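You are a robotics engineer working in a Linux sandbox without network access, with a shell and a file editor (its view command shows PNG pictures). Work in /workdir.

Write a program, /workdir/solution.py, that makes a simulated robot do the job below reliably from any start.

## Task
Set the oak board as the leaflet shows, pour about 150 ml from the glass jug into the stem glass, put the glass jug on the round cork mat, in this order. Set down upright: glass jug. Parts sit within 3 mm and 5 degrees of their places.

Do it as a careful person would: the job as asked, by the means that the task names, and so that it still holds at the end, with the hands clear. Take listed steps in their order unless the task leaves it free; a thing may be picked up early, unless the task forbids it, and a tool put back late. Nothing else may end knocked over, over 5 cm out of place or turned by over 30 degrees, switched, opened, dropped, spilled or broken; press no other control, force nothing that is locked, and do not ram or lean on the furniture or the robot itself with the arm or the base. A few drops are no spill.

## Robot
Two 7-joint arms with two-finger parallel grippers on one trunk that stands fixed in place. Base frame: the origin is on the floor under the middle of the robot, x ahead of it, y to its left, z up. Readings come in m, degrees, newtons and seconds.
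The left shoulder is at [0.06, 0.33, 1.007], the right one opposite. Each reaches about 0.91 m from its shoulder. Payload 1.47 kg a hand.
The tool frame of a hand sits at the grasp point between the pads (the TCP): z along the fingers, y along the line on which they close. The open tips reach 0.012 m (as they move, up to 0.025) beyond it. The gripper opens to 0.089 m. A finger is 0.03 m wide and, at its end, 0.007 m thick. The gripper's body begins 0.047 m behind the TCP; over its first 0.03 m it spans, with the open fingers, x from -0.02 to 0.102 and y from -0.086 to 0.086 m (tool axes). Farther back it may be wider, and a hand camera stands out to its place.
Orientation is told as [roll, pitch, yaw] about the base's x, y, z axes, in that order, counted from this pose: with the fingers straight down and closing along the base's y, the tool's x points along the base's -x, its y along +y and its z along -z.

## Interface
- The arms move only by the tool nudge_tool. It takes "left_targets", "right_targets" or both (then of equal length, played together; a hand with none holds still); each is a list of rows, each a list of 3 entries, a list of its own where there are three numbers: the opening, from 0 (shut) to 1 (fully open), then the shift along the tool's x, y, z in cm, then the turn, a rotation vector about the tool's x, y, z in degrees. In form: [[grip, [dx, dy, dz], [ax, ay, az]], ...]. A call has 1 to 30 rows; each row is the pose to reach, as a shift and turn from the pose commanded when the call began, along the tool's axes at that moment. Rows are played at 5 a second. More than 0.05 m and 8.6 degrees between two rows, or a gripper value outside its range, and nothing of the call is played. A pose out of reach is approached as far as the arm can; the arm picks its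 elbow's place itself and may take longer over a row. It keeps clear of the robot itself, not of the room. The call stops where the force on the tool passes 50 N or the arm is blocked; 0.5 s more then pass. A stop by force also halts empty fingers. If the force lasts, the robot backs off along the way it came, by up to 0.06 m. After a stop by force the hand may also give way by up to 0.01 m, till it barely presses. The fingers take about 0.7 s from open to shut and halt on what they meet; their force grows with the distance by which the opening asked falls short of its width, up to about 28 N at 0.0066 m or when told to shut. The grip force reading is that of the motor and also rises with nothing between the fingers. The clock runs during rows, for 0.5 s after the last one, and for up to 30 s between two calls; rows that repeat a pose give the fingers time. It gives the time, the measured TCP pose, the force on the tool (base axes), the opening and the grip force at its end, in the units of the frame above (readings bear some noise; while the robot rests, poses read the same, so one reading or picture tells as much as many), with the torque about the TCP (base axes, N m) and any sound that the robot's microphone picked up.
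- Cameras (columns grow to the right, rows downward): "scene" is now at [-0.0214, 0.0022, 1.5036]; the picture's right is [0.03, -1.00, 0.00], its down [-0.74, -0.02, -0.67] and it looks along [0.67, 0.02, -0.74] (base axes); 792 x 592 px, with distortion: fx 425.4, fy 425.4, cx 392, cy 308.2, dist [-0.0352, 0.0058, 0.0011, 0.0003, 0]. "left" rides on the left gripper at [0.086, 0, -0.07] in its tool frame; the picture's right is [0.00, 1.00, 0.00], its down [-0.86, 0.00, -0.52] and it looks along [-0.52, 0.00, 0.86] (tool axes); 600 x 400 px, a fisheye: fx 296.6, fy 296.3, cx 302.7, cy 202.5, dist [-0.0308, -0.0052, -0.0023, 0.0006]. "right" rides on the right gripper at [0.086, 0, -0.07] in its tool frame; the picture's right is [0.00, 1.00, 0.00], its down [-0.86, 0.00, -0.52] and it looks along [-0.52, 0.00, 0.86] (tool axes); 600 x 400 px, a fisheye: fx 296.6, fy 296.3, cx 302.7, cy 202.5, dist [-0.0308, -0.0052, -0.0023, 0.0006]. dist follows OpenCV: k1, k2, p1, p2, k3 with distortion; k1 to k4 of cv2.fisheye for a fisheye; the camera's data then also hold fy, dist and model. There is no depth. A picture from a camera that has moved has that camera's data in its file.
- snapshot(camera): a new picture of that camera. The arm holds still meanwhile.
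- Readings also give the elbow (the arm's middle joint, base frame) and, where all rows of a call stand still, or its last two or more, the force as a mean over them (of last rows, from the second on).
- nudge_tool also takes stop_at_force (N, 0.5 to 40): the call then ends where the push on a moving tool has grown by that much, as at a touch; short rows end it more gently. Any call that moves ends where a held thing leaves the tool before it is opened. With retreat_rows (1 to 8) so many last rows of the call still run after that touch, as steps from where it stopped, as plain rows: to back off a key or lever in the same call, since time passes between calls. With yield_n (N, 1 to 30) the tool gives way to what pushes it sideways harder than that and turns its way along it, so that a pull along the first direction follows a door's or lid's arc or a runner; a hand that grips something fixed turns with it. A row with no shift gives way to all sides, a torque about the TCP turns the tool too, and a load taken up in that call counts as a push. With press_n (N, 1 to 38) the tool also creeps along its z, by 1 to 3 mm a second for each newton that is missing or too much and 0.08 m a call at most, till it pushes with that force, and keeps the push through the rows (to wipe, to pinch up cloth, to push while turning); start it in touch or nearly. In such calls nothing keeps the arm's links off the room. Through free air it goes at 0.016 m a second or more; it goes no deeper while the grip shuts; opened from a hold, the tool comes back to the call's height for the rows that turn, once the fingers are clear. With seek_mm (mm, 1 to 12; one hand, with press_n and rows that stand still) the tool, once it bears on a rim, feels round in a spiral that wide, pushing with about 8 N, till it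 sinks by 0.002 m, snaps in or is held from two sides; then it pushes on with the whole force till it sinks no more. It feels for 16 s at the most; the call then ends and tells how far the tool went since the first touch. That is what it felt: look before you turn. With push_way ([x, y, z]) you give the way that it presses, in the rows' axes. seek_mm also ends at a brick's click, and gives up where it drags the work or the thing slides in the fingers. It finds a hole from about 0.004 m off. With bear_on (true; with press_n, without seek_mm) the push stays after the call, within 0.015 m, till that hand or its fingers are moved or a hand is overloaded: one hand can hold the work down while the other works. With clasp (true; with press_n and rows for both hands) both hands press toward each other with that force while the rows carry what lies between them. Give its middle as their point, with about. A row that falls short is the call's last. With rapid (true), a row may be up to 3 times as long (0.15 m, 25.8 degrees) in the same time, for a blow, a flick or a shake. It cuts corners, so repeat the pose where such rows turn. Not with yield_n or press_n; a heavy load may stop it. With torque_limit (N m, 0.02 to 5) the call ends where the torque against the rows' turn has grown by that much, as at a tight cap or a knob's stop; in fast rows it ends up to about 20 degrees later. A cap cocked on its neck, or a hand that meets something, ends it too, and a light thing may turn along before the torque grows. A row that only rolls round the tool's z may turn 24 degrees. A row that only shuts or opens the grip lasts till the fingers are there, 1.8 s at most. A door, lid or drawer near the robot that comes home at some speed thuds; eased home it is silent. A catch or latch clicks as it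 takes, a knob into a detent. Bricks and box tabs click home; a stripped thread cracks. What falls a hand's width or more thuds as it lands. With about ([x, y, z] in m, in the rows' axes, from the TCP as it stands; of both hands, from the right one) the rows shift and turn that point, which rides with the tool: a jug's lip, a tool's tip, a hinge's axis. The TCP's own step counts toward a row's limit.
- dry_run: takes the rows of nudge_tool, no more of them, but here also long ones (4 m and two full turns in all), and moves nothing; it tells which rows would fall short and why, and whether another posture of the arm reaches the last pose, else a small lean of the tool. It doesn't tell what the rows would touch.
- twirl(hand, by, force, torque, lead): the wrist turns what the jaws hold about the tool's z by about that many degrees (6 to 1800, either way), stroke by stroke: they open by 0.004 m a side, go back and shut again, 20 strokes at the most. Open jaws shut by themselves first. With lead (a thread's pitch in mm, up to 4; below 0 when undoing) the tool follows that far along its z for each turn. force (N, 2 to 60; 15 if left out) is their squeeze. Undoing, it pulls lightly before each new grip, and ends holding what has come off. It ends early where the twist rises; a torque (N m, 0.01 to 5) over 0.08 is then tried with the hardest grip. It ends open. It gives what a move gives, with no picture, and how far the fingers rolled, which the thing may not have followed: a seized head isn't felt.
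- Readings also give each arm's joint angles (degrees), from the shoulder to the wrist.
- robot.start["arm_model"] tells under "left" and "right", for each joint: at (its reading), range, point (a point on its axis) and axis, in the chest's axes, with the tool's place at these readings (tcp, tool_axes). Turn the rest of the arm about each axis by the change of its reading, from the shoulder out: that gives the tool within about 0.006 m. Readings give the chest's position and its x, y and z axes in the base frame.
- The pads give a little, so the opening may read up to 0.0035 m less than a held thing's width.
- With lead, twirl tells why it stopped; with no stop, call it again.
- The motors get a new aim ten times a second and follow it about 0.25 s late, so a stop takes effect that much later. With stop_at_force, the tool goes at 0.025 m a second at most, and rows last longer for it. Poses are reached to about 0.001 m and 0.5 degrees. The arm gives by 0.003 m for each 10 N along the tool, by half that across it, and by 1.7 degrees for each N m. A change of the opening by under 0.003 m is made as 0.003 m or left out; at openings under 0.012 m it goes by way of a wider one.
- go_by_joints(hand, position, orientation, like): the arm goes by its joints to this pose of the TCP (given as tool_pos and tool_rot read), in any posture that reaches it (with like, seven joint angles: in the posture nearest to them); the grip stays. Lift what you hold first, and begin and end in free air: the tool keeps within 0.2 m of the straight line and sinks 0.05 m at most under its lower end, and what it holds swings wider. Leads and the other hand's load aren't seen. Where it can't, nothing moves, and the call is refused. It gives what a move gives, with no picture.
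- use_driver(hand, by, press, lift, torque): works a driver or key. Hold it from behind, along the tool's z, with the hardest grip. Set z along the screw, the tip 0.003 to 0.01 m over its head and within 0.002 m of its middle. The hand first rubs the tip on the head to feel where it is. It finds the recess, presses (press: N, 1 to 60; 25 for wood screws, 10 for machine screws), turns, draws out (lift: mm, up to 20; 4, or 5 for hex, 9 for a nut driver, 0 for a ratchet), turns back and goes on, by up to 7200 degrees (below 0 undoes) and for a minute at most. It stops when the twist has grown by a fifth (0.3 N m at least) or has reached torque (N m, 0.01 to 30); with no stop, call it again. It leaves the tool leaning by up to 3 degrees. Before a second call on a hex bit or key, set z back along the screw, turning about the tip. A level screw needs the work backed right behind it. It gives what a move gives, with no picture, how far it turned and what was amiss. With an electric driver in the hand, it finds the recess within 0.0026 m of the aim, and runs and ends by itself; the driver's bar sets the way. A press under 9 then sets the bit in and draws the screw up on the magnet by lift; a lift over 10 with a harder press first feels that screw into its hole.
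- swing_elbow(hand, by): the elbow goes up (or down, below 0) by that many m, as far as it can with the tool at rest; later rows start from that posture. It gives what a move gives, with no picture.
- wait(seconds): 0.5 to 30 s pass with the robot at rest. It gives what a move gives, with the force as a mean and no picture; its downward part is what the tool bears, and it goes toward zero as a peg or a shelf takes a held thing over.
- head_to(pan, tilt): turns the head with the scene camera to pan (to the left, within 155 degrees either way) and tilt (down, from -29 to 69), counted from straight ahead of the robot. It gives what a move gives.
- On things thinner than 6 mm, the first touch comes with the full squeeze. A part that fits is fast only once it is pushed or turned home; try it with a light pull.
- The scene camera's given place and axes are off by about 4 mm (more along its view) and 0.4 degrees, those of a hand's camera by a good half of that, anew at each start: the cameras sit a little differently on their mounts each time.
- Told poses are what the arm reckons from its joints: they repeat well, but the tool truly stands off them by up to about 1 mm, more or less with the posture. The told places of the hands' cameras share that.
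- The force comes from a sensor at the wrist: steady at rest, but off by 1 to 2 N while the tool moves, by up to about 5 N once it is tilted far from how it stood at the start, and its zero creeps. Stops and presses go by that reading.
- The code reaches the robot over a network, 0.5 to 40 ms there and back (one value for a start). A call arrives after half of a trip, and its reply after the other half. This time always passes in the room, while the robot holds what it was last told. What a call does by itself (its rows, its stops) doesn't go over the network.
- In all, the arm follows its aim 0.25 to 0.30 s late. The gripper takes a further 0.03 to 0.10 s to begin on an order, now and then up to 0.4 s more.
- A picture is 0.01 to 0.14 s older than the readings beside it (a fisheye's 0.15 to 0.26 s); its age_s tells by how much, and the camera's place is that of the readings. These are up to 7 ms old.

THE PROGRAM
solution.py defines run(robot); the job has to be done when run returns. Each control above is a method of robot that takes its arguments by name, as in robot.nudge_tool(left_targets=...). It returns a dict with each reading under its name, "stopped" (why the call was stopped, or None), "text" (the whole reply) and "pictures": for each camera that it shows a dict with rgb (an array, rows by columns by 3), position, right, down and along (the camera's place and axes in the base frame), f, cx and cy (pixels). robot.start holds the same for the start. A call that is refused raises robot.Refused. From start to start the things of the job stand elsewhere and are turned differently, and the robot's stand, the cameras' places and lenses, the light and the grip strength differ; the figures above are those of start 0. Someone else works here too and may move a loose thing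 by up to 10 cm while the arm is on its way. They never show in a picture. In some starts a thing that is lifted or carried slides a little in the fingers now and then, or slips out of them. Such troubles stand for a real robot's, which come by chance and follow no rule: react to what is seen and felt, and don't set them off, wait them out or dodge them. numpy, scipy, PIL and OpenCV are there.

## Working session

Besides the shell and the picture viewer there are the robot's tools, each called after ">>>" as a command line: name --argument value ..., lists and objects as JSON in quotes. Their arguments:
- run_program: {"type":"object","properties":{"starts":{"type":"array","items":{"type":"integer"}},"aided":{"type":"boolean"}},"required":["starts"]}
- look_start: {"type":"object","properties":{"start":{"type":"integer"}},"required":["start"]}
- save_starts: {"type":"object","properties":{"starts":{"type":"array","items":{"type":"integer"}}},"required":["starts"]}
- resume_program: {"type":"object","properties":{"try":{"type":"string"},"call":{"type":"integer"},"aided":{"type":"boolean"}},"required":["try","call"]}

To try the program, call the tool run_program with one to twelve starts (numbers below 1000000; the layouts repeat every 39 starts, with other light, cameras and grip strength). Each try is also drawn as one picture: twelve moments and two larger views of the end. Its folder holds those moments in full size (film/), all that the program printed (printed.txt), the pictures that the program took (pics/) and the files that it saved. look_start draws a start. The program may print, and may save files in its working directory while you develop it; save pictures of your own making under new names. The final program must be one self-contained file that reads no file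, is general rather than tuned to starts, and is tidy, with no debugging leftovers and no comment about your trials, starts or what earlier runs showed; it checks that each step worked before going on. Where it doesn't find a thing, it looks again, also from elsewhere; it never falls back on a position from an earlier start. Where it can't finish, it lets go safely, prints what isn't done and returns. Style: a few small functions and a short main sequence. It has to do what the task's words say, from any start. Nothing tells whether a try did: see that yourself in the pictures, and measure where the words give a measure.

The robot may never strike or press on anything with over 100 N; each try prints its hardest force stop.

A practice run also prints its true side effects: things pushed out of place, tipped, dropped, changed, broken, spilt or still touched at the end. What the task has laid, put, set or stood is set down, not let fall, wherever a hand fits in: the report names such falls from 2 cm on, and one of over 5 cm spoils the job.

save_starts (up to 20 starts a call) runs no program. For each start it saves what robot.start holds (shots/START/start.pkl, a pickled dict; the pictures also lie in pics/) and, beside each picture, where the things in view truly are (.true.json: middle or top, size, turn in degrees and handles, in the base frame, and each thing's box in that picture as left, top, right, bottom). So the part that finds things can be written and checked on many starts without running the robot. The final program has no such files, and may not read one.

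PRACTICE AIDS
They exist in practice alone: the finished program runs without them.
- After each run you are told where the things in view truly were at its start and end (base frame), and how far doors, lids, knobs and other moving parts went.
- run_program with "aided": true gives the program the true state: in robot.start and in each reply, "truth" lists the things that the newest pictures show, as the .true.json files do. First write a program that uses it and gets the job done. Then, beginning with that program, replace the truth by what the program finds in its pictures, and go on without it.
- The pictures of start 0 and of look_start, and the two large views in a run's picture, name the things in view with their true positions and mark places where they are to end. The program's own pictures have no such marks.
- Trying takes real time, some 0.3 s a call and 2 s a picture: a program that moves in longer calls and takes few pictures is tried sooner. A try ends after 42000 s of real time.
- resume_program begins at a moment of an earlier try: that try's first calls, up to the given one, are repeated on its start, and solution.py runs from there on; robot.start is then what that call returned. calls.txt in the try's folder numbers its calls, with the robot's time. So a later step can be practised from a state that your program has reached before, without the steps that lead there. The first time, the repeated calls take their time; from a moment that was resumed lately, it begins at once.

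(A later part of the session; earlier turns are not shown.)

```bash
cd /workdir && cat src/40_table.py src/50_plan.py
```

```text
# ---------------------------------------------------------------- keeping track of the table

LEANS = turn("z", np.arange(9) * 45) @ turn("y", 8 * np.sign(np.arange(9)))  # the ways to stand in a hole


class Table:
    """The robot's picture of what stands where."""

    def __init__(self, robot):
        self.robot, self.arms = robot, [Arm(robot, "left"), Arm(robot, "right")]
        self.board, self.leaflet, self.cork = Board("board"), Leaflet("leaflet"), CorkMat("cork mat")
        self.mats = [GreyMat("left mat"), GreyMat("right mat")]
        self.scoop, self.glass, self.jug = Scoop("scoop"), Glass("glass"), Jug("jug")
        self.parts = [Jar("sesame jar"), Jar("hemp jar"), Jar("chia jar"), Dish("goji dish"), Strawberry("strawberry"),
                      self.scoop, self.glass, Straw("red straw", REDDER), Straw("green straw", GREENER)]
        self.flats, self.loose = [*self.mats, self.cork, self.board], [self.jug, *self.parts]
        self.props, self.head_error, self.setbacks = [], np.eye(4), 0

    def other(self, arm):
        return self.arms[arm is self.arms[0]]

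    def holder(self, thing):
        return next((arm for arm in self.arms if arm.held is thing), None)

    def nearest(self, place):
        """The arm on that side, unless it is busy."""
        return min(self.arms, key=lambda arm: (arm.held is not None, -arm.outward * place[1]))

    def standing(self):
        """The loose things that are neither held nor in the board."""
        return [thing for thing in self.loose if thing.pose is not None and not self.holder(thing)
                and (thing is self.jug or not self.board.seats(thing))]

    def floor(self):
        return [Solid(shift(1.2, 0, TABLE - 0.2), (1, 1, 0.2)), *self.props, *(s for flat in self.flats for s in flat.solids())]

    def uprights(self, *without):
        return [solid for thing in (self.leaflet, *self.loose) if thing not in without and not self.holder(thing)
                for solid in thing.solids()]

    def solids(self, arm):
        """All that an arm has to keep clear of. Tall things that aren't found yet count with all the room they may take,
        and things that stand loose get a wide berth."""
        unknown = [solid for thing, solid in ((self.glass, Solid(shift(0.8, 0, TABLE), (0.55, 1, 0.18))),
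                                              (self.leaflet, Solid(shift(1, 0, TABLE), (0.38, 0.4, 0.28)))) if thing.pose is None]
        berths = [Solid(pose(place=middle), (0.1, middle[2] - TABLE - 0.018), True)
                  for middle in (thing.middle(thing.pose) for thing in self.standing())]
        return self.floor() + self.uprights() + self.other(arm).solids() + unknown + berths

    def spots(self, centre, radius, thing, step=0.008):
        """Points on whatever is the ground round the centre, where nothing else stands."""
        across = np.arange(-radius, radius, step)
        spots = np.column_stack(grid(centre[0] + across, centre[1] + across, TABLE))
        spots = spots[(spots[:, 0] > 0.22) & (spots[:, 0] < 1)]
        if thing in self.loose:
            for flat in self.flats:
                spots[clearance(flat.solids(), np.insert(spots, 3, 0.001, 1)[:, None]) < 0, 2] = TABLE + flat.height
            spots = spots[clearance(self.uprights(thing), np.insert(spots + (0, 0, 0.015), 3, 0.004, 1)[:, None]) > 0]
            spots = spots[distance(Solid(self.leaflet.pose @ shift(y=0.2), (0.21, 0.2, 0.1)), spots) > 0.02]
        return spots

    def parking(self, thing):
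        """Some poses in which the thing would rest on a mat with room round it; the cork mat is not for the jug yet, nor for what rolls."""
        across, dice = np.linspace(-0.07, 0.07, 7), self.arms[0].dice
        spots = np.vstack([carry(mat.pose, np.column_stack(grid(across, across, mat.height))) for mat in self.mats]
                          + [self.cork.seat(thing)[:3, 3]] * (thing is not self.jug and not thing.props))
        poses = (pose(place=spots)[:, None] @ thing.ways()).reshape(-1, 4, 4)
        poses = poses @ turn("z", dice.uniform(0, 360, len(poses)))
        room = clearance(self.uprights(thing) + self.props, carry_balls(poses, thing.balls()))
        cost = 0.05 * apart(poses, thing.pose)[0] - room + dice.uniform(0, 0.02, len(poses))
        return poses[room > 0.015][np.argsort(cost[room > 0.015])[:60]]

    def find(self, thing, views, centre, radius):
        hunches = [] if thing.pose is None else [thing.pose]
        hunches += [self.board.seat(thing)] if thing in self.parts else []
        views = [self.bare(view, thing) for view in views] if thing in self.flats else views
        placed, share = thing.search(views, self.spots(centre, radius, thing, 0.008 if thing in self.loose else 0.012), hunches)
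        score = thing.score(views, placed)
        found = min(share, score) > 0.22 and share + score > 0.32 + 1.35 * thing.plain
        if found:
            riders = [part for part in self.parts if thing is self.board and part.pose is not None and thing.seats(part)]
            thing.pose = placed
            for part in riders:
                part.pose = thing.seat(part)
        return found

    def rest(self, *arms):
        for arm in arms or self.arms:
            arm.rest(self.solids(arm))

    def overview(self):
        self.rest()
        view = View(self.robot.snapshot(camera="scene")["pictures"]["scene"])
        view.pose = view.pose @ self.head_error
        for arm in self.arms:
            arm.mask(view)
        return view

    def look_round(self, spot, reach=0.37, elevations=(58, 58, 58), base=None, thing=None):
        """Pictures of a spot from several sides; of a thing at its place on a base, they are set true by that base."""
        arm, views = self.nearest(spot), []
        self.rest(self.other(arm))
        for elevation in elevations:
            view = arm.peek(spot, reach, elevation, self.solids(arm), [spot - earlier.pose[:3, 3] for earlier in views])
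            self.other(arm).mask(view)
            if base:
                view.pose, view.hole = inv(self.anchor([view], base)) @ view.pose, base.hole(thing)
            views.append(view)
        return views

    def survey(self):
        """Find everything: the board from the head, then each side of it from the hands."""
        self.robot.head_to(pan=0, tilt=52)
        above = self.overview()
        if not self.find(self.board, [above], (0.65, 0), 0.3):
            self.seek(self.board)
        centre = self.board.pose[:3, 3]
        sides = [centre + (-0.09, 0.35 * arm.outward, 0.03) for arm in self.arms]
        close = [self.look_round(side) for side in sides]
        self.board.pose, _ = self.board.fit(close[0] + close[1], self.board.pose, WIDE)
        error, _ = align([(above, self.board.shape)], lambda x, *_: inv(above.pose @ nudge_of(x)) @ self.board.pose,
                         [0.004] * 3 + [0.4] * 3, WIDE)
        above.pose, self.head_error = above.pose @ nudge_of(error), self.head_error @ nudge_of(error)
        both = [above] + close[0] + close[1]
        where = {self.mats[0]: (close[0], sides[0], 0.2), self.mats[1]: (close[1], sides[1], 0.2),
                 self.leaflet: (both, centre + (0.15, 0, 0), 0.17), self.cork: (both, centre - (0.2, 0, 0), 0.25)}
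        for thing in (*where, *self.loose):
            side = int(not isinstance(thing, (Jug, Glass, Straw)))
            if not self.find(thing, *where.get(thing, ([above] + close[side], sides[side], 0.33))):
                self.seek(thing)
            heading = np.degrees(np.arctan2(thing.pose[1, 2], thing.pose[0, 2]))
            self.props += [Solid(shift(*(thing.pose @ shift(z=z))[:2, 3], TABLE + 0.01) @ turn("z", heading), (0.005, 0.011, 0.01))
                           for z in thing.props]
        return True

    def seek(self, thing):
        """Look for a thing from above: where it was last, then all over the table."""
        last = [] if thing.pose is None else [thing.middle(thing.pose)[:2]]
        for x, y in (*last, (0.55, 0), (0.6, 0.4), (0.6, -0.4)):
            views = self.look_round(np.array([x, y, TABLE + 0.03]))
            if self.find(thing, views + [self.overview()], (x, y), 0.33):
                return
        raise Trouble(f"the {thing.name} is nowhere to be seen")

    def follow(self, thing, views, loose=1.0, hunches=()):
        """Correct a thing's pose from new views. Tells whether they show it there."""
        placed, share = thing.best_fit(views, (thing.pose, *hunches), loose)
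        if share > thing.plain:
            thing.pose = placed
        return share > thing.plain

    def bare(self, view, thing):
        """The view without what the other loose things may hide of this one."""
        view = copy(view)
        view.free = view.free.copy()
        for other in self.loose:
            arm = self.holder(other)
            if other is not thing and other.pose is not None:
                view.hide(carry_balls(arm.tool @ arm.hold if arm else other.pose, other.balls()))
        return view

    def review(self, views):
        """Check that the loose things which these views show from near by are still in their places."""
        for thing in self.standing():
            near = [self.bare(view, thing) for view in views if apart(view.pose, thing.pose)[0] < 0.45]
            near = [view for view in near if view.shows(carry(thing.pose, thing.shape.probes[1])).mean() > 0.8]
            if near:
                placed, share = Thing.fit(thing, near, thing.pose, loose=0.5 * LEVEL)
                if share + likeness(thing.shape, near, placed) < 0.35:
                    raise Trouble(f"the {thing.name} is no longer where it was", thing)

    def anchor(self, views, base):
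        """The motion by which the base shows off its place in views of one hand: the error of that hand."""
        sights = [(self.bare(view, base), base.shape) for view in views if base]
        if sum(len(trace(view, shape, inv(view.pose) @ base.pose)[0]) for view, shape in sights) < 45:
            return np.eye(4)
        x, share = align(sights, lambda x, view, _: inv(view.pose) @ base.pose @ nudge_of(x),
                         (0.002, 0.002, 0.001, 0.15, 0.15, 0.4), WIDE)
        if share < 0.2 or norm(x[:3]) > 0.007:
            raise Trouble(f"the {base.name} was not seen in its place", base)
        return base.pose @ nudge_of(x) @ inv(base.pose)

    def inspect(self, thing, base=None):
        """Look closely at a thing; near its place on the base, at how it stands to that."""
        for _ in range(3):
            near = base if base and norm((thing.pose - base.seat(thing))[:2, 3]) < 0.02 else None
            views = self.look_round(thing.middle(thing.pose), 0.14 + thing.height / 2, (35, 35, 65), near, thing)
            seen = self.follow(thing, views, hunches=base.seat(thing) @ LEANS if near and thing.props else ())
            if seen and near or self.find(thing, views, thing.middle(thing.pose), 0.05) or seen:
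                thing.study(views)
                return self.review(views)
            self.seek(thing)
        raise Trouble(f"the {thing.name} does not show in close views")


class Watch:
    """Both hands' cameras on a held thing; the other hand's stands at the side, to see it sag and swing between the pads."""

    def __init__(self, table, arm, base, error=np.eye(4)):
        self.table, self.arm, self.helper, self.hole = table, arm, table.other(arm), base and base.hole(arm.held)
        view = self.helper.peek(arm.foot(), 0.12 + arm.held.height / 3, 20, table.solids(self.helper), arm.tool[:3, :3:2].T)
        arm.mask(view)
        self.post, self.shown = error @ inv(table.anchor([view], base)) @ view.pose, False

    def has_slid(self, slack=0.0):
        """Whether an end of the thing is seen further than slack from where it should be. If so, what is seen counts."""
        arm, thing, views = self.arm, self.arm.held, [self.arm.look(), self.helper.look()]
        arm.mask(views[1])
        views[1].pose, views[0].hole, views[1].hole = self.post, self.hole, self.hole
        sag, swing = grid((0, -0.006, -0.012, -0.018), (0, -6, 6)) if slack else np.zeros((2, 1))
        seen, share = thing.best_fit([self.table.bare(view, thing) for view in views], shift(z=sag) @ arm.tool @ turn("y", swing) @ arm.hold)
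        self.shown = share > thing.plain
        slid = self.shown and norm(carry(seen - arm.tool @ arm.hold, np.outer((0, thing.height), (0, 0, 1))), axis=1).max() > slack
        if slid:
            arm.hold = inv(arm.tool) @ seen
        return slid


# ---------------------------------------------------------------- choosing grips and ways

SPINS = turn("z", np.arange(0, 360, 15))
BACK, RISE, LIFT = shift(z=-0.06), shift(z=0.07), shift(z=0.12)
Plan = namedtuple("Plan", "cost arm width placed grasp posture")


def way_in(grasps):
    """From above, along the fingers to the grasps, then straight up. Setting down goes the other way."""
    return np.concatenate([[RISE @ grasps @ BACK], steps([RISE @ grasps @ BACK, grasps @ BACK, grasps, LIFT @ grasps], 0.031)])


def way_over(start, end):
    """The corners of a way over the top of all that stands on the board."""
    start, end = np.broadcast_arrays(start, end)
    return [start, *(shift(z=TABLE + 0.31 - low[..., 2, 3]) @ low for low in (start, end)), end]


def appraise(table, arm, thing, width, paths, posture=None):
    """What each path costs (infinite if the arm can't follow it freely), and the posture to begin it in."""
    floor, uprights = table.floor(), table.uprights(thing)
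    hand = np.vstack([hand_balls(width)[np.r_[:9, 17:26]], hand_balls(width + SLACK)])
    hand[:, 3] += 0.005 * (hand[:, 3] > 0.02)
    cost, starts, live = np.zeros(paths.shape[1]), np.zeros((paths.shape[1], 7)), np.arange(paths.shape[1])
    for step in np.argsort(paths[:, 0, 2, 3]):
        balls = carry_balls(paths[step, live], hand)
        gap = np.where(clearance(floor, balls, 0.002) > 0.001, clearance(uprights, balls), 0)
        cost[live] = np.maximum(cost[live], (0.03 if step in (0, len(paths) - 1) else 0.012) / np.maximum(gap, 1e-6))
        live = live[gap > 0.003]
    out = np.full(len(cost), np.inf)
    if len(live):
        if posture is None:
            q, reached = arm.chain.postures(paths[0, live], 3)
            posture = q[np.arange(len(q)), np.argmin(np.where(reached, arm.chain.strain(q), np.inf), 1)]
        starts[live] = posture
        trail, good = arm.chain.follow(starts[live], paths[:, live])
        good &= arm.gap(trail[::2], floor + uprights, hand[-3:]).min(0) > 0.02
        out[live] = np.where(good, cost[live] + arm.chain.strain(trail).max(0), np.inf)
    return out + arm.dice.uniform(0, 0.7 * table.setbacks, len(out)), starts  # after setbacks, other ways get their turn


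def carrying(table, arm, width, grasps, placed, tools):
    """What it costs to carry the jug upright to paths of tool poses (steps by grasps by choices) and along them,
    from where it is placed, or else from where the hand is."""
    first = arm.tool[None, None, None] if placed is None else way_in(placed @ grasps[:, None])
    paths = np.concatenate([first + 0 * tools[0], steps(way_over(first[-1], tools[0]), 0.03, 8), tools])
    cost, _ = appraise(table, arm, table.jug, width, paths.reshape(len(paths), -1, 4, 4), arm.q if placed is None else None)
    return cost.reshape(len(grasps), -1)


def stand_off(thing, width, grasps):
    """How far over the floor of its hole a thing has to be let go, since the fingers don't fit in."""
    balls = carry_balls(grasps, hand_balls(width))
    return np.clip(HOLE_DEPTH + 0.002 - (balls[..., 2] - balls[..., 3]).min(-1), 0.002, thing.drop)


def setting_down(table, thing, goals, arm, width, grasps, placed=None):
    """For each grasp and goal: what it costs to set the thing down so, and the posture to begin that in."""
    drops = stand_off(thing, width, grasps)[:, None]
    tools = shift(z=drops) @ goals @ grasps[:, None]
    if thing is table.jug:
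        return carrying(table, arm, width, grasps, placed, way_in(tools)[::-1]), None
    tools = tools.reshape(-1, 4, 4)
    _, first, back = np.unique(np.round(tools * 2000).astype(int), axis=0, return_index=True, return_inverse=True)
    cost, starts = appraise(table, arm, thing, width, way_in(tools[first])[::-1])
    back = back.reshape(len(grasps), -1)
    return cost[back] + 150 * drops, starts[back]


def pour_poses(glass, headings, tilts):
    """The jug at these tilts, with its lip over the glass."""
    back, up = np.interp(tilts, (0, 30), (0.06, 0.016)), np.interp(tilts, (30, 45, 60, 85), (0.065, 0.042, 0.029, 0.018))
    tipped = shift(-back, 0, glass.height + up) @ turn("y", tilts) @ shift(-0.045, 0, -Jug.height)
    return pose(place=glass.pose[:3, 3]) @ turn("z", headings) @ tipped[:, None]


def pouring(table, arm, width, grasps, placed=None):
    """For each grasp and heading of the spout: what it costs to pour so and go on to the cork mat, and the heading."""
    jug, headings = table.jug, np.arange(0, 360, 15)
    jugs = pour_poses(table.glass, headings, np.arange(0, 90, 6))
    gap = clearance(table.uprights(jug, table.glass), carry_balls(jugs, jug.balls())).min(0)
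    free, steady = gap > 0.008, (np.abs(grasps[:, 1, 1]) < 0.4) & (grasps[:, 2, 2] > -0.55)  # else it swings between the pads
    cost = np.full((len(grasps), free.sum()), np.inf)
    if free.any() and steady.any():
        last = setting_down(table, jug, table.cork.seat(jug) @ SPINS, arm, width, grasps[steady], placed)[0].min(1, keepdims=True)
        tools = jugs[:, None, free] @ grasps[steady, None]
        cost[steady] = carrying(table, arm, width, grasps[steady], placed, tools) + 0.012 / gap[free] + 0.3 * last
    return cost, headings[free]


def grasps_of(thing, placed, hold):
    """The grips from all sides, one of them the top side, without those where the hand meets the thing itself."""
    top = turn("z", np.degrees(np.arctan2(*-placed[2, 1::-1])) * (tilt_of(placed) > 5))
    grasps = (top @ SPINS[:, None] @ hold.tools).reshape(-1, 4, 4)
    free = clearance(thing.body, carry_balls(grasps, hand_balls(hold.width))) > -0.001
    for back in (0, 0.015, 0.03):
        free &= clearance(thing.body, carry_balls(grasps @ shift(z=-back), hand_balls(hold.width + SLACK))) > 0.002
    return grasps[free]


def plan_pick(table, thing, lying, afterwards):
    """The best way to take the thing from where it is lying; afterwards tells what the rest then costs."""
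    best = Plan(np.inf, *[None] * 5)
    near = table.nearest(lying[:3, 3])
    for arm, hold in product((near, table.other(near)), thing.holds):
        for placed in lying @ thing.ends:
            grasps = grasps_of(thing, placed, hold)
            cost, starts = appraise(table, arm, thing, hold.width, way_in(placed @ grasps))
            cost += 1.5 * (hold is not thing.holds[0])
            able = np.flatnonzero(cost < best.cost)
            if len(able):
                cost[able] += afterwards(arm, hold.width, grasps[able], placed)[0].min(1)
                i = np.argmin(cost)
                best = min(best, Plan(cost[i], arm, hold.width, placed, grasps[i], starts[i]), key=lambda plan: plan.cost)
        if best.cost < 4:
            break
    return best


def plan_twist(table, scoop, angle):
    """How to take the standing scoop by the sides of its bowl and turn it by the angle, or a part of it; and the steps of that."""
    width, grasps = scoop.top.width, turn("z", (-15, 0, 15, 165, 180, 195))[:, None] @ scoop.top.tools
    grasps, near = grasps.reshape(-1, 4, 4), table.nearest(scoop.pose[:3, 3])
    for part, arm in product((1, 0.5, 0.25), (near, table.other(near))):
        spun = turn("z", np.linspace(0, part * angle, 2 + int(abs(angle) / 5)))
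        tools = scoop.pose @ spun[:, None] @ grasps
        cost, starts = appraise(table, arm, scoop, width, np.concatenate([way_in(tools[0])[:-4], tools, way_in(tools[-1])[-5::-1]]))
        i = np.argmin(cost)
        if np.isfinite(cost[i]):
            return Plan(cost[i], arm, width, scoop.pose, grasps[i], starts[i]), spun
    raise Trouble("no way to turn the scoop")
```

```bash
cd /workdir && cat src/60_job.py; cat devlog.py only.py
```

```text
# ---------------------------------------------------------------- handling

HOPS = turn("z", 137.5 * np.arange(12)) @ shift(0.00033 * np.arange(12) ** 0.5)  # a spiral round the aim


def seize(table, thing, plan):
    """Go up to the thing, see that it is still there, and grip it."""
    arm, thing.pose = plan.arm, plan.placed
    table.rest(table.other(arm))
    arm.jump([plan.posture], table.solids(arm))
    arm.grip(plan.width + SLACK)
    arm.move(thing.pose @ plan.grasp @ BACK, stop_at_force=6)
    arm.wait()
    before, views = arm.tool, [arm.look()]
    if not table.follow(thing, views, 0.3 * LEVEL):
        raise Trouble(f"the {thing.name} is no longer where it was", thing)
    table.review(views)
    try:
        arm.move(thing.pose @ plan.grasp, length=0.005, stop_at_force=5)
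        arm.close_on(thing, plan.width, plan.grasp)
    except Trouble:
        arm.move(before, length=0.008)
        raise


def take(table, thing, plan):
    seize(table, thing, plan)
    plan.arm.move(shift(z=0.02) @ plan.arm.tool, length=0.004)
    plan.arm.move(LIFT @ thing.pose @ plan.grasp, length=0.012)


def bring(table, arm, goals):
    """Carry the held thing over the goal that comes easiest, and give that; None if the arm reaches none."""
    cost, postures = setting_down(table, arm.held, goals, arm, arm.width, inv(arm.hold)[None])
    best = np.argmin(cost)
    if np.isinf(cost.min()):
        return None
    table.rest(table.other(arm))
    if arm.held is table.jug:
        arm.move(*way_over(arm.tool, LIFT @ goals[best] @ inv(arm.hold)), length=0.012, angle=3)
    else:
        arm.jump(postures[:, best], table.solids(arm))
    return goals[best]


def hover(arm, goal, height):
    arm.move(shift(z=height) @ goal @ inv(arm.hold), length=0.012, stop_at_force=5)
    arm.wait()


def aim(table, arm, goal, base):
    """Come down over the goal with the hand's camera on the base. Gives the error of that hand."""
    views = []
    for height in (0.11, 0.075, 0.04):
        hover(arm, goal, height)
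        views.append(arm.look())
    return table.anchor(views, base)


def dip(arm, watch, mouth):
    """Lower the held part some way into its hole. Tells whether it went in.
    A firmly held part stops the hand where it meets the rim; a softly held one slides up in the fingers."""
    arm.steer(mouth + (0, 0, 0.003))
    for depth in (0.003, 0.009):
        arm.steer(mouth - (0, 0, depth), 0.0008, stop_at_force=2.5)
        if arm.opening:
            watch.has_slid()
        if arm.foot()[2] > mouth[2] - depth / 2:
            return False
    return True


def enter_hole(arm, watch, goal):
    """Find the hole by dips close round the aim: of thick parts as they were gripped, then as they are seen."""
    hover(arm, goal, HOLE_DEPTH + 0.012)
    mouths = (goal @ shift(z=HOLE_DEPTH) @ HOPS)[:, :3, 3]
    if not arm.held.props and any(dip(arm, watch, mouth) for mouth in mouths[:6]):
        return True
    for _ in range(2):
        hover(arm, goal, HOLE_DEPTH + 0.012)
        watch.has_slid()
    return (watch.shown or not arm.opening) and any(dip(arm, watch, mouth) for mouth in mouths)


def release(arm, goal):
    """Lower the held thing until it bears, and let go."""
    foot = np.r_[arm.foot()[:2], goal[2, 3] + stand_off(arm.held, arm.width, inv(arm.hold))]
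    beyond = 0.001 if arm.opening else 0.015
    if all(arm.steer(foot - (0, 0, beyond), 0.0012, stop_at_force=force) > beyond + short for force, short in ((2, 0.003), (3, 0.009))):
        raise Trouble(f"the {arm.held.name} does not go down")
    let_go(arm, goal)


def let_go(arm, placed):
    """Open the fingers and draw back."""
    arm.held.pose, arm.held = placed, None
    arm.grip(arm.width + SLACK)
    arm.move(arm.tool @ BACK, length=0.008)
    arm.move(RISE @ arm.tool)
    arm.grip(FULL_OPENING)


def set_down(table, arm, goals, base=None):
    """Set the held thing down at one of the goals; precisely, if they lie on a base. Tells whether that worked."""
    for slack in (0.005, 0.007, 0.01, 0.015):
        goal = bring(table, arm, goals)
        if goal is None:
            break
        error = aim(table, arm, goal, base)
        hover(arm, error @ goal, 0.04)
        watch = not arm.held.drop and Watch(table, arm, base, error)
        slid = watch and watch.has_slid(slack)
        ready = not slid and (not watch or not watch.hole or enter_hole(arm, watch, error @ goal))
        table.rest(table.other(arm))
        if ready:
            release(arm, error @ goal)
            return True
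        arm.move(shift(z=0.09) @ arm.tool, length=0.012)
        if not slid:
            break
    return False


def put_aside(table, arm):
    """Set the held thing down where it was or on a free spot; if it hangs so that nothing else will do, a little aslant."""
    spots, across = (arm.held.pose, *table.parking(arm.held)), np.radians(arm.hold[1, :3])
    if not any(set_down(table, arm, spot @ SPINS @ pose(slant * across)) for slant in (0, 5, -5, 10, -10) for spot in spots):
        raise Trouble(f"no place to put the {arm.held.name} aside")


def fetch(table, thing, afterwards):
    """Take the thing so that the rest can be done. Where it lies badly for that, only set it down in a better way."""
    plan = plan_pick(table, thing, thing.pose, afterwards)
    if plan.arm:
        return take(table, thing, plan)
    for spot in table.parking(thing):
        if plan_pick(table, thing, spot, afterwards).cost < 8:
            goals = spot[None] if thing is table.jug else spot @ SPINS
            plan = plan_pick(table, thing, thing.pose, partial(setting_down, table, thing, goals))
            if plan.arm:
                take(table, thing, plan)
                return set_down(table, plan.arm, goals)
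    raise Trouble(f"no way to take the {thing.name}")


# ---------------------------------------------------------------- the job

PORTION, ROUNDS = 150, 12


def put(table, thing, base):
    """One round of putting a thing at its place. Tells whether it is seen to be there."""
    arm = table.holder(thing)
    if arm and not set_down(table, arm, base.seat(thing) @ SPINS, base):
        put_aside(table, arm)
    table.inspect(thing, base)
    if base.seats(thing):
        return True
    fetch(table, thing, partial(setting_down, table, thing, base.seat(thing) @ SPINS))


def face(table, scoop):
    """One round of setting the scoop and turning it in its hole, from above, until it opens to the front."""
    if not put(table, scoop, table.board):
        return False
    wrong = np.degrees(rotvec_of(inv(scoop.pose) @ table.board.seat(scoop))[2])
    if abs(wrong) < 3:
        return True
    plan, spun = plan_twist(table, scoop, wrong)
    seize(table, scoop, plan)
    plan.arm.move(*(scoop.pose @ spun @ inv(scoop.pose) @ plan.arm.tool))
    let_go(plan.arm, scoop.pose @ spun[-1])


def pour(table):
    """One round of pouring. Tells whether enough is in the glass."""
    jug, glass, arm = table.jug, table.glass, table.holder(table.jug)
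    if not arm:
        table.inspect(jug)
        fetch(table, jug, partial(pouring, table))
        return False
    cost, headings = pouring(table, arm, arm.width, inv(arm.hold)[None])
    if np.isinf(cost.min()):
        return put_aside(table, arm)

    def tools(tilts):
        return pour_poses(glass, headings[np.argmin(cost)], tilts)[:, 0] @ inv(arm.hold)

    watcher = table.other(arm)
    table.rest(watcher)
    arm.move(*way_over(arm.tool, tools([0])[0]), length=0.012, angle=3)
    if Watch(table, arm, table.board).has_slid(0.006):
        return False
    swept = carry_balls(tools([30, 60, 90]), np.vstack([hand_balls(arm.width)[-7:], arm.load()]))
    view = watcher.peek(glass.pose[:3, 3] + (0, 0, 0.125), 0.19, 12, table.solids(watcher) + as_solids(swept))
    if not table.follow(glass, [view], 0.2 * LEVEL):
        table.inspect(glass)
        return False
    jug.shape = jug.drained
    return tip(arm, tools, lambda: glass.filling(watcher.look()))


def tip(arm, tools, filling):
    """Tip the jug until the portion is in the glass, then right it. A stream that dries up comes back
    in a gush, so the jug keeps turning all the time."""
    tilt, lacking = 0, PORTION - filling()
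    try:
        while lacking > 6 and tilt < 92:
            tilt, before = max(40, tilt + 0.7), tilt
            stopped = arm.play(tools(np.linspace(before, tilt, 2 + int(tilt - before) // 2)[1:]))
            if stopped:
                raise Trouble(f"the jug can't be tipped ({stopped})")
            lacking = PORTION - filling()
    finally:
        if arm.held:
            arm.play(tools(np.linspace(tilt, 0, 25)[1:]))
    return PORTION - filling() < 20


def recover(table, stray):
    """Lift the hands clear, and look for what has strayed."""
    for arm in table.arms:
        if arm.tool[2, 3] < TABLE + 0.2:
            arm.play(steps([arm.tool, shift(z=TABLE + 0.21 - arm.tool[2, 3]) @ arm.tool], 0.01))
        if not arm.held and arm.opening < FULL_OPENING:
            arm.grip(FULL_OPENING)
    if stray:
        table.seek(stray)


def persist(table, step):
    """Repeat a step until it is done. Tells whether it is."""
    last, table.setbacks = None, 0
    for _ in range(ROUNDS):
        try:
            if last:
                recover(table, getattr(last, "stray", None))
            if step():
                return True
            last = None
        except (Trouble, table.robot.Refused) as trouble:
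            print(f"Trouble: {trouble}")
            last, table.setbacks = trouble, table.setbacks + 1
    return False


def clear_hands(table):
    """Set down whatever is still held, and take the arms out of the way."""
    for arm in table.arms:
        if arm.held:
            put_aside(table, arm)
    table.rest()
    return True


def run(robot):
    table = Table(robot)
    job = {"find everything": table.survey,
           **{f"set the {part.name}": partial(put, table, part, table.board) for part in table.parts},
           "pour 150 ml": partial(pour, table),
           "put the jug on the cork mat": partial(put, table, table.jug, table.cork)}
    job["set the scoop"] = partial(face, table, table.scoop)
    while job and persist(table, next(iter(job.values()))):
        del job[next(iter(job))]
    persist(table, partial(clear_hands, table))
    print("Not done: " + ", ".join(job) if job else "Done.")


# ---- dev logging tail
import pickle as _pk, time as _tm, traceback as _tb
np.set_printoptions(precision=2,suppress=True,linewidth=200)
_LOG=dict(views=[],fits=[]);_ST=dict(n=0,t=0)
def log(*a):
    with open('log.txt','a') as f: _print('[%d %.0f]'%(_ST['n'],_ST['t']),*a,file=f)
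class _Proxy:
    def __init__(s,r): s._r=r;s.start=r.start;s.Refused=r.Refused
    def __getattr__(s,n):
        f=getattr(s._r,n)
        def g(**k):
            _ST['n']+=1
            try: r=f(**k)
            except s.Refused as e: _ST['n']-=1;log('REFUSED',n,e);raise
            _ST['k']=_ST.get('k',-1)+(n=='snapshot')
            _ST['t']=r.get('time',_ST['t']);_ST['last']=r
            if 'truth' in r and n=='snapshot': _ST['truth']=r['truth'];_moved(r)
            if n!='snapshot':
                rest=[l for l in r['text'].split('\n') if l.split(':')[0] not in r]
                if r.get('stopped') or 'sound' in r['text'] or 'reach' in r['text']: log(' ',n,{a:b for a,b in k.items() if 'targets' not in a and n=='nudge_tool'},r.get('stopped'),'|',' '.join(rest)[:150],r.get('sound',''))
            return r
        return g
_vi=View.__init__
def _vinit(s,p): _vi(s,p);s.n=_ST['n'];s.k=_ST.get('k',-1);s.truth=_ST.get('truth');_LOG['views'].append(None);s.slot=len(_LOG['views'])-1;_LIVE.add(s)
import weakref as _wr
_LIVE=_wr.WeakSet()
def _vdel(s):
    if s.slot is not None: _LOG['views'][s.slot]=(s.n,s.k,s.pose,np.packbits(s.free>.5),s.truth)
View.__del__=_vdel
View.__init__=_vinit
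def keep(name,views,shape,P):
    _LOG['fits'].append((_ST['n'],name,P,[(v.n,v.pose,np.float32(trace(v,shape,inv(v.pose)@P)[1:3])) for v in views]))
def tilt(P): return np.degrees(np.arccos(np.clip(P[2,2],-1,1)))
_KEY={'glass':'stem glass','goji dish':'goji','board':'oak','left mat':'grey','right mat':'grey','red straw':'red paper','green straw':'green paper'}
def terr(t,P):
    x=[x for x in _ST.get('truth',[]) if _KEY.get(t.name,t.name.split()[0]) in x['name']];m=t.middle(P)
    if not x: return 'at %s tilt %.1f'%(np.round(m*1000,1),tilt(P))
    x=min(x,key=lambda x:norm(m-x.get('centre',x.get('top'))))
    return 'err %s tilt %.1f/%.0f'%(np.round(1000*(m-x.get('centre',x.get('top'))),1),tilt(P),x.get('tilt',0))
def _wrap(name):
    f=getattr(Table,name)
    def g(s,thing,views,*a,**k):
        t0=_tm.process_time();ok=f(s,thing,views,*a,**k)
        if thing.pose is None: log(name,thing.name,'NOT FOUND');return ok
        keep(thing.name,views,thing.shape,thing.pose)
        log(name,thing.name,bool(ok),'score %.2f share %.2f'%(thing.score(views,thing.pose),Thing.fit(thing,views,thing.pose,(1.2,))[1]),terr(thing,thing.pose),'%.1fs'%(_tm.process_time()-t0));return ok
    setattr(Table,name,g)
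_wrap('find');_wrap('follow')
_WAS={}
def _moved(r):
    for x in r['truth']:
        if 'grey' in x['name'] or 'top' in x: continue
        c=np.array(x.get('centre',x.get('top')));w=_WAS.get(x['name']);_WAS[x['name']]=c,_ST['n']
        if w and norm(c-w[0])>.003 and _ST.get('busy','?') not in x['name']: log('MOVED',x['name'],1000*(c-w[0]),'since',w[1],'tilt',x.get('tilt'))
_pp=plan_pick
def plan_pick(table,thing,*a):
    t0=_tm.process_time();p=_pp(table,thing,*a)
    if p.arm and a[0] is thing.pose: log('plan',thing.name,'cost %.2f'%p.cost,p.arm.side,p.width,'pitch %.0f'%np.degrees(np.arcsin(np.clip(-p.grasp[2,2],-1,1))),'camup %.1f'%p.grasp[2,0],'z %.3f'%p.grasp[2,3],np.round(np.degrees(p.posture)),'%.1fs'%(_tm.process_time()-t0))
    return p
def _after(cls,name,fn,pre=lambda *a,**k:None):
    f=getattr(cls,name)
    def g(*a,**k):
        b=pre(*a,**k);r=f(*a,**k)
        try: fn(r,b,*a,**k)
        except Exception as e: log('LOGERR',name,repr(e))
        return r
    setattr(cls,name,g)
_al=align
def align(*a,**k):
    r=_al(*a,**k);_ST['share']=r[1];return r
def _d(T): return '%s %s'%(np.round(1000*T[:3,3],1),np.round(np.degrees(rotvec_of(T)),1))
_lr=Table.look_round
def _lr2(*a,**k): _ST['views']=v=_lr(*a,**k);return v
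Table.look_round=_lr2
def _held(a):
    x=[x for x in _ST.get('truth',[]) if _KEY.get(a.held.name,a.held.name.split()[0]) in x['name']]
    return (1000*carry(inv(a.tool),np.array([x[0]['centre']]))[0],x[0]['tilt']) if x else (np.full(3,np.nan),np.nan)
_bf=Thing.best_fit
def _bf2(t,V,*a): r=_bf(t,V,*a);_ST['bf']=V,*r;return r
Thing.best_fit=_bf2
def _wa(r,B,w,slack=0):
    a=w.arm;V,P,sh=_ST['bf'];keep('watch '+a.held.name,V,a.held.shape,P);c,_=_held(a);_LOG.setdefault('watch',[]).append((_ST['n'],a.held.name,a.tool,B,P,[(v.n,v.pose,np.packbits(v.free>.5),v.hole) for v in V],slack,c-_ST['c0']))
    d=carry(inv(a.tool),V[1].pose[None,:3,3])[0]
    log('watch','ADOPT' if r and slack else '' if w.shown else 'UNSEEN',np.round(1000*(P-B)[:3,3],1),'%.1fdeg'%np.degrees(norm((P-B)[:3,2])),'sh %.2f'%sh,terr(a.held,P),*(['SLID',np.round(c-_ST['c0'])] if norm(c-_ST['c0'])>2.5 else []),'side %.1f %.2f'%(abs(unit(d)[1]),norm(d)) if slack else '')
_after(Watch,'has_slid',_wa,lambda w,*a:w.arm.tool@w.arm.hold)
_dip=dip
def dip(a,w,m):
    H=a.hold;r=_dip(a,w,m);log('DIP',r,np.round(1000*(a.foot()-m),1),'slide %.1f'%(1000*(inv(H)@a.hold)[2,3]));return r
_lg=let_go
def let_go(a,P):
    t=a.held
    if 'straw' not in t.name.split(): return _lg(a,P)
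    out=[]
    def see(): a.look();out.append([x['tilt'] for x in _ST.get('truth',[]) if _KEY[t.name] in x['name']])
    def pl(*x,**k): r=Arm.play(a,*x,**k);see();return r
    see();a.play=pl
    try: _lg(a,P)
    finally: del a.play;log('letgo tilts',out)
def _an(r,b,t,views,base): keep(base.name,views[-1:],base.shape,r@base.pose);log('anchor',len(views),_d(inv(base.pose)@r@base.pose),'%.2f'%_ST['share'])
_after(Table,'anchor',_an)
def _dc(v):
    w=View.__new__(View);w.__dict__.update(v.__dict__);w.slot=None;return w
copy=_dc
_after(Arm,'wait',lambda r,b,a,*_:sys._getframe(2).f_code.co_name=='close_on' and log('squeeze asked %.1f got %.1f F %.1f'%(1000*a.opening,1000*a.width,a.squeeze)))
import sys
_pt=plan_twist
def plan_twist(t,s,a): r=_pt(t,s,a);log('TWIST %.1f'%a,'cost %.1f'%r[0].cost,r[0].arm.side);return r
_ps=persist
def persist(t,step):
    _ST['bad']=0
    try: r=_ps(t,step)
    except StopIteration: r=False
    nm=getattr(step,'func',step).__name__+' '+' '.join(x.name for x in getattr(step,'args',())[1:2])
    log('STEP',nm,r)
    if not r: print('FAILED',nm);_ps(t,partial(clear_hands,t))
    return True
_eh=enter_hole
def enter_hole(*a):
    r=_eh(*a);log('ENTER',r);return r
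def _se(r,b,f,t):
    if sys._getframe(2).f_code.co_name!='put': return
    apart(f.seat(t),t.pose)[0]<.03 and log('SEATS' if r else 'not seated',t.name,*([_d(inv(f.seat(t))@t.pose),terr(t,f.seat(t))] if apart(f.seat(t),t.pose)[0]<.03 else []))
    if r: _ST['busy']='?'
_after(Flat,'seats',_se)
def _co(r,b,a,t,w,g): _ST['busy']=_KEY.get(t.name,t.name.split()[0]);keep('ref '+t.name,[a.look()],t.shape,a.tool@a.hold);_ST['c0']=_held(a)[0];log('closed %.1f F %.1f'%(1000*a.width,a.squeeze))
_after(Arm,'close_on',_co)
_after(Arm,'steer',lambda r,b,a,foot,*_,**k:sys._getframe(2).f_code.co_name!='dip' and log('steer off',np.round(1000*((a.tool@a.hold)[:3,3]-foot),1),_ST['last'].get(a.side+'_mean force')))
_after(Glass,'filling',lambda r,b,g,v:log('filling %.0f'%r,[x['tilt'] for x in _ST.get('truth',[]) if 'jug' in x['name']],'%.1f'%_ST['t'],_ST['last'].get('left_force')))
_print=print
def print(*a):
    log('PRINT',*a);_ST['bad']=_ST.get('bad',0)+('nowhere' in a[0] or 'no way' in a[0])
    if _ST['bad']>1: _ST['bad']=0;raise StopIteration
    a[0].startswith('Trouble') or _print(*a)
_run=run
def run(robot):
    try: _run(_Proxy(robot))
    except Exception as e: log(_tb.format_exc());_print('CRASH',repr(e))
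    finally:
        for v in list(_LIVE): _vdel(v)
        _pk.dump(_LOG,open('log.pkl','wb'))


# ---- dev: only some parts
_put0=put;_pour0=pour
def put(table,thing,base): return _put0(table,thing,base) if any(k in thing.name for k in ONLY) else True
_face0=face
def face(table,s): return _face0(table,s) if 'scoop' in ONLY else True
def pour(table): return _pour0(table) if 'jug' in ONLY else True
```

```bash
cd /workdir && cat t.py fake.py build.sh tr.sh sg.sh; cat lib.py
```

```text
"""t.py [starts]: the whole job on the fake robot"""
import os;os.environ['OMP_NUM_THREADS']='1';os.environ['OPENBLAS_NUM_THREADS']='1'
import glob,sys
for _f in sorted(glob.glob('/workdir/src/*.py')): exec(compile(open(_f).read(),_f,'exec'))
exec(open('fake.py').read())
def one(n):
    import io,contextlib,traceback
    G=globals();stub(n);r=Fake(n);t0=time.time();out=io.StringIO();tk=take;pp=plan_pick;N=[0]
    def take2(table,thing,p):
        print('%s%s:%s%.1f%s'%(thing.name[:3],'(%d)'%N[0] if N[0]>1 else '',p.arm.side[0],p.cost,'' if p.width==thing.holds[0].width else '*'),end=' ');N[0]=0;return tk(table,thing,p)
    def pp2(*a): N[0]+=1;return pp(*a)
    G['take']=take2;G['plan_pick']=pp2;G['tip']=lambda *a:True
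    G['persist']=lambda table,step:any(step() for _ in range(8))
    if os.environ.get('ONLY'):
        pt=put
        def put2(table,thing,base):
            if any(k in thing.name for k in os.environ['ONLY'].split(',')): return pt(table,thing,base)
            thing.pose=base.seat(thing);return True
        G['put']=put2
        if 'jug' not in os.environ['ONLY']: G['pour']=lambda t:True
    with contextlib.redirect_stdout(out):
        try: run(r)
        except Trouble as e: print('TROUBLE',e,[f.name for f in traceback.extract_tb(e.__traceback__)][4:])
        except Exception as e: print('CRASH',repr(e)[:100],[(f.name,f.lineno) for f in traceback.extract_tb(e.__traceback__)][-3:])
    return '%d [%.0fs %dp cpu %.0f] '%(n,r.t,r.pics,time.time()-t0)+out.getvalue().strip().replace('Done.','')
if __name__=='__main__':
    from multiprocessing import Pool
    for l in Pool(2,maxtasksperchild=1).imap(one,[int(a) for a in sys.argv[1:]] or range(39)): print(l,flush=True)
"""kinematic stand-in for the robot: catches code errors and tests the planner (perception is stubbed with the truth)"""
import pickle,json,sys,os,time
def truth_of(s):
    T={}
    for c in ('scene','left','right'):
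        for x in json.load(open(f'/workdir/shots/{s}/pics/000_{c}.true.json'))['things']: T[x['name']]=x
    return T
class Fake:
    class Refused(Exception): pass
    def __init__(s,n):
        s.start=pickle.load(open(f'/workdir/shots/{n}/start.pkl','rb'));s.t=0;s.pics=0
        s.ch={k:Chain(s.start,k) for k in ('left','right')};s.q={k:np.radians(s.start[k+'_joint angles']) for k in s.ch};s.w={k:.089 for k in s.ch};s.bw={k:0 for k in s.ch}
    def reply(s):
        r=dict(time=s.t,stopped=None,text='',pictures=s.start['pictures'])
        for k,c in s.ch.items():
            T=c.forward(s.q[k])[0]
            r.update({k+'_tool_pos':T[:3,3],k+'_tool_rot':Rotation.from_matrix((T@turn('y',180))[:3,:3]).as_euler('xyz',degrees=True),k+'_joint angles':np.degrees(s.q[k]),k+'_width':s.w[k],k+'_force':[0,0,0],k+'_finger_force':5*(s.w[k]<=s.bw[k]),k+'_mean force':[0,0,0]})
        return r
    def wait(s,seconds): s.t+=seconds;return s.reply()
    def head_to(s,**k): return s.reply()
    def snapshot(s,camera): s.pics+=1;return s.reply()
    def go_by_joints(s,hand,position,orientation,like): s.t+=1+np.abs(np.radians(like)-s.q[hand]).max();s.q[hand]=np.radians(like);return s.reply()
    def nudge_tool(s,left_targets=None,right_targets=None,**o):
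        k,rows=('left',left_targets) if left_targets else ('right',right_targets);c=s.ch[k];T=c.forward(s.q[k])[0];last=T
        assert len(rows)<=30
        for g,d,a in rows:
            G=T@pose(np.radians(a),np.array(d)/100);far,wide=apart(last,G);assert far<=.05 and wide<=8.6 and 0<=g<=1;last=G
            s.q[k]=c.solve(s.q[k],G,4)[0];s.w[k]=max(g*.089,s.bw[k])
        s.t+=.5+.2*len(rows);return s.reply()
def true_pose(t,T,n):
    key={'glass':'stem glass','board':'oak','red straw':'red paper','green straw':'green paper'}.get(t.name,t.name.split()[0])
    b=T['oak board']['centre']
    if t.name=='leaflet': return shift(b[0]+.115,b[1]-.03,.74)@turn('z',-90)
    if t.name=='left mat': g=T['stem glass'];return shift(*g['centre'][:2],.74)@turn('z',g['yaw'])@shift(-.06,-.06)
    if t.name=='right mat': g=T['wooden seed scoop'];return shift(*g['centre'][:2],.74)@turn('z',g['yaw'])@shift(-.028,-.09)
    x=[x for k,x in T.items() if key in k][0]
    if 'top' in x: return shift(*x['top'][:2],.74)
    if t.name=='jug': return shift(*x['centre'][:2],.748)@turn('z',x['yaw']-90)@shift(.018)
    if x['tilt']<3: return shift(*x['centre'][:2],x['foot_top_z'][0])@turn('z',x['yaw'])
    if t.name=='scoop': return shift(*x['centre'])@turn('z',x['yaw']-180)@turn('y',95)@turn('z',-90)@shift(z=-.046)
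    return shift(*x['centre'])@turn('z',x['yaw']+SIGN)@turn('y',x['tilt'])@shift(z=-t.height/2)
SIGN=-90
def stub(n):
    T=truth_of(n);G=globals()
    G['align']=lambda sights,place,spread,spans=0:(np.zeros(len(spread)),0.9)
    Thing.search=Strawberry.search=lambda t,v,sp,h=0:(true_pose(t,T,n) if t.pose is None else t.pose,0.9)
    for c in (Thing,Straw,Jar,Jug,Scoop,Strawberry): c.fit=lambda t,v,g,spans=0,loose=1:(g,0.9);c.score=lambda t,v,p:np.full(p.shape[:-2],0.9);c.study=lambda t,v:None
    def flip(t,v): t.pose=max(t.pose@t.ends,key=lambda p:p[2,2])
    Straw.study=flip
    co=Arm.close_on
    def close_on(a,t,w,g): a.robot.bw[a.side]=w-.0005;co(a,t,w,g)
    Arm.close_on=close_on
    gr=Arm.grip
    def grip(a,o):
        if o>a.robot.bw[a.side]+.008: a.robot.bw[a.side]=0
        gr(a,o)
    Arm.grip=grip
    class V:
        def __init__(s,p): s.pose=np.eye(4);s.free=np.zeros(1)
        def shows(s,p): return np.ones(1)
        def hide(s,b): pass
    G['View']=V;G['likeness']=lambda sh,v,p,c=None:np.zeros(p.shape[:-2])
    G['trace']=lambda *a:[np.zeros((99,3))]*4;Glass.filling=lambda g,v,n=[0]:n.append(0) or 12*len(n)
#!/bin/sh
# build.sh [dev tails...]
cd /workdir; cat src/*.py "$@" > solution.py; python3 solution.py && wc -l solution.py
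#!/bin/sh
for d in /workdir/runs/$1*; do echo "== ${d##*start}: $(grep "STEP\|Trouble" $d/log.txt | sed 's/^\[\([0-9]*\) [0-9]*\]/\1/;s/PRINT Trouble: the //;s/PRINT Trouble: //;s/is no longer where it was/gone/;s/was not seen in its place/notseen/;s/is nowhere to be seen/nowhere/' | grep -v "STEP.*True" | awk '{k=$0;sub(/^[0-9]* /,"",k); if(k==p){n++}else{if(n>1)printf("x%d",n);printf("; %s",substr($0,1,60));n=1;p=k}} END{if(n>1)printf("x%d",n)}')"; done
#!/bin/sh
# sg.sh RUN step-regex [grep -v extra] : the log of one step
awk -v p="$2" '{b=b"\n"$0} /STEP/{if($0~"STEP.*"p){print b;exit};b=""}' /workdir/runs/$1/log.txt | grep -v "as much as was asked;.* | \|^\$${3:+\\|$3}" | sed 's/  */ /g;s/\[ /[/g;s/ \]/]/g;s/^\[\([0-9]*\) [0-9]*\]/\1/;s/ [0-9.]*s$//;s/PRINT Trouble/T/;s/score //;s/share //;s/True/+/' | cut -c1-${W:-130}
import glob,pickle,sys,os,time
for _f in sorted(glob.glob('/workdir/src/*.py')): exec(compile(open(_f).read(),_f,'exec'))
from mont import mont
np.set_printoptions(precision=3,suppress=True,linewidth=200)
def overlay(view,items,scale=2,crop=None,gamma=1):
    im=cv2.resize(np.clip(view.rgb,0,255),None,fx=scale,fy=scale,interpolation=cv2.INTER_CUBIC)
    im=(255*(np.clip(im,0,255)/255.)**gamma).astype(np.uint8);allp=[]
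    for shape,T in items:
        pts,px,n,c=trace(view,shape,inv(view.pose)@T)
        for p,m in zip((px+0.5)*scale-0.5,n):
            cv2.line(im,tuple((p*16).astype(int)),tuple(((p+m*2.5)*16).astype(int)),(0,255,255),1,cv2.LINE_AA,4)
        allp.append(px)
    if crop:
        c=np.concatenate(allp);c=((c.min(0)+c.max(0))/2*scale).astype(int) if len(c) else np.array([300,200])*scale
        im=np.pad(im,((crop,crop),(crop,crop),(0,0)));im=im[c[1]:c[1]+2*crop,c[0]:c[0]+2*crop]
    return im
def thaw(d):
    v=View.__new__(View);v.__dict__.update(d);v.rgb=np.float32(v.rgb);v.free=np.float32(v.free);v.soft=np.log(cv2.GaussianBlur(v.rgb,(0,0),1.2)+20);return v
def survey(s):
    D,T=pickle.load(open(sorted(glob.glob(f'/workdir/runs/*_start{s}/survey.pkl'))[-1],'rb'))
    return [thaw(d) for d in D],T
import json
class Run:
    def __init__(s,pat):
        s.dir=sorted(glob.glob(f'/workdir/runs/{pat}'))[-1];L=pickle.load(open(s.dir+'/log.pkl','rb'));s.fits=L['fits'];s.L=L
        s.V={v[0]:v for v in L['views'] if v and v[1]>=0}
        s.pics=[f for f in sorted(glob.glob(s.dir+'/pics/*.png'),key=lambda f:int(f.split('/')[-1].split('_')[0])) if '/000_' not in f[len(s.dir):]]
    def view(s,n):
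        _,k,P,free,truth=s.V[n];p=json.load(open(s.pics[k][:-3]+'json'));p['rgb']=cv2.imread(s.pics[k])[:,:,::-1];p.setdefault('model','')
        v=View(p);v.pose=P;v.free=np.float32(np.unpackbits(free)[:v.free.size].reshape(v.free.shape));v.truth=truth;v.n=n;return v
    def sets(s,name):
        return [(n,nm,P,[s.view(v[0]) for v in vs]) for n,nm,P,vs in s.fits if name in nm]
def plot(x,ys,lo=None,hi=None,size=(380,180)):
    im=np.full((size[1],size[0],3),255,np.uint8);ys=np.array(ys);lo=ys.min() if lo is None else lo;hi=ys.max() if hi is None else hi
    X=lambda v:(np.asarray(v)-np.min(x))/np.ptp(x)*(size[0]-1);Y=lambda v:(hi-np.asarray(v))/(hi-lo)*(size[1]-1)
    cv2.line(im,(int(X(0)),0),(int(X(0)),size[1]),(200,200,200));cv2.line(im,(0,int(Y(0))),(size[0],int(Y(0))),(200,200,200));cv2.rectangle(im,(0,0),(size[0]-1,size[1]-1),(0,0,0))
    for y,c in zip(ys,[(0,0,255),(255,0,0),(0,160,0),(200,0,200),(0,0,0)]): cv2.polylines(im,[np.int32(np.c_[X(x),Y(y)])],False,c,1,cv2.LINE_AA)
    cv2.putText(im,'%.2f..%.2f'%(lo,hi),(size[0]-100,12),0,.4,(0,0,0));return im
S8=(41,47,55,70,50,71,40,100)
def tr(v,key): return [x for x in v.truth if key in x['name']][0]
def table_of(R,upto='jug'):
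    """a Table (no robot) with the flats as the run found them, and the survey views"""
    t=Table.__new__(Table);A=Arm
    class N:
        def __init__(s,r,side): s.side=side;s.held=None;s.outward=1 if side=='left' else -1
    globals()['Arm']=N;Table.__init__(t,None);globals()['Arm']=A
    for th in t.flats+[t.leaflet]:
        f=[f for f in R.fits if f[1]==th.name]
        if f: th.pose=f[0][2]
    V=[R.view(n) for n in sorted(R.V)[:7]];t.board.pose=t.board.fit(V[1:],t.board.pose,WIDE)[0]
    return t,V
def raw_poses(R):
    """camera poses before any anchoring"""
    J={}
    for n,v in R.V.items():
        p=json.load(open(R.pics[v[1]][:-3]+'json'));J[n]=(R.pics[v[1]].split('_')[-1],pose(Rotation.from_matrix(np.column_stack([p['right'],p['down'],p['along']])).as_rotvec(),p['position']))
    out={}
    for cam in ('left.png','right.png'):
        ns=[n for n in J if J[n][0]==cam];A=np.array([J[n][1] for n in ns]);B=np.array([R.V[n][2] for n in ns])
        f=lambda x:pose(place=x[6:])@A@pose(x[3:6],x[:3])
        x=least_squares(lambda x:np.c_[(f(x)-B)[:,:3,3],.2*rotvec_of(inv(B)@f(x))].ravel(),np.zeros(9),loss='cauchy',f_scale=.0003).x
        out.update({n:(b if norm((a-b)[:3,3])<.0003 else a) for n,a,b in zip(ns,f(x),B)})
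    return out
```

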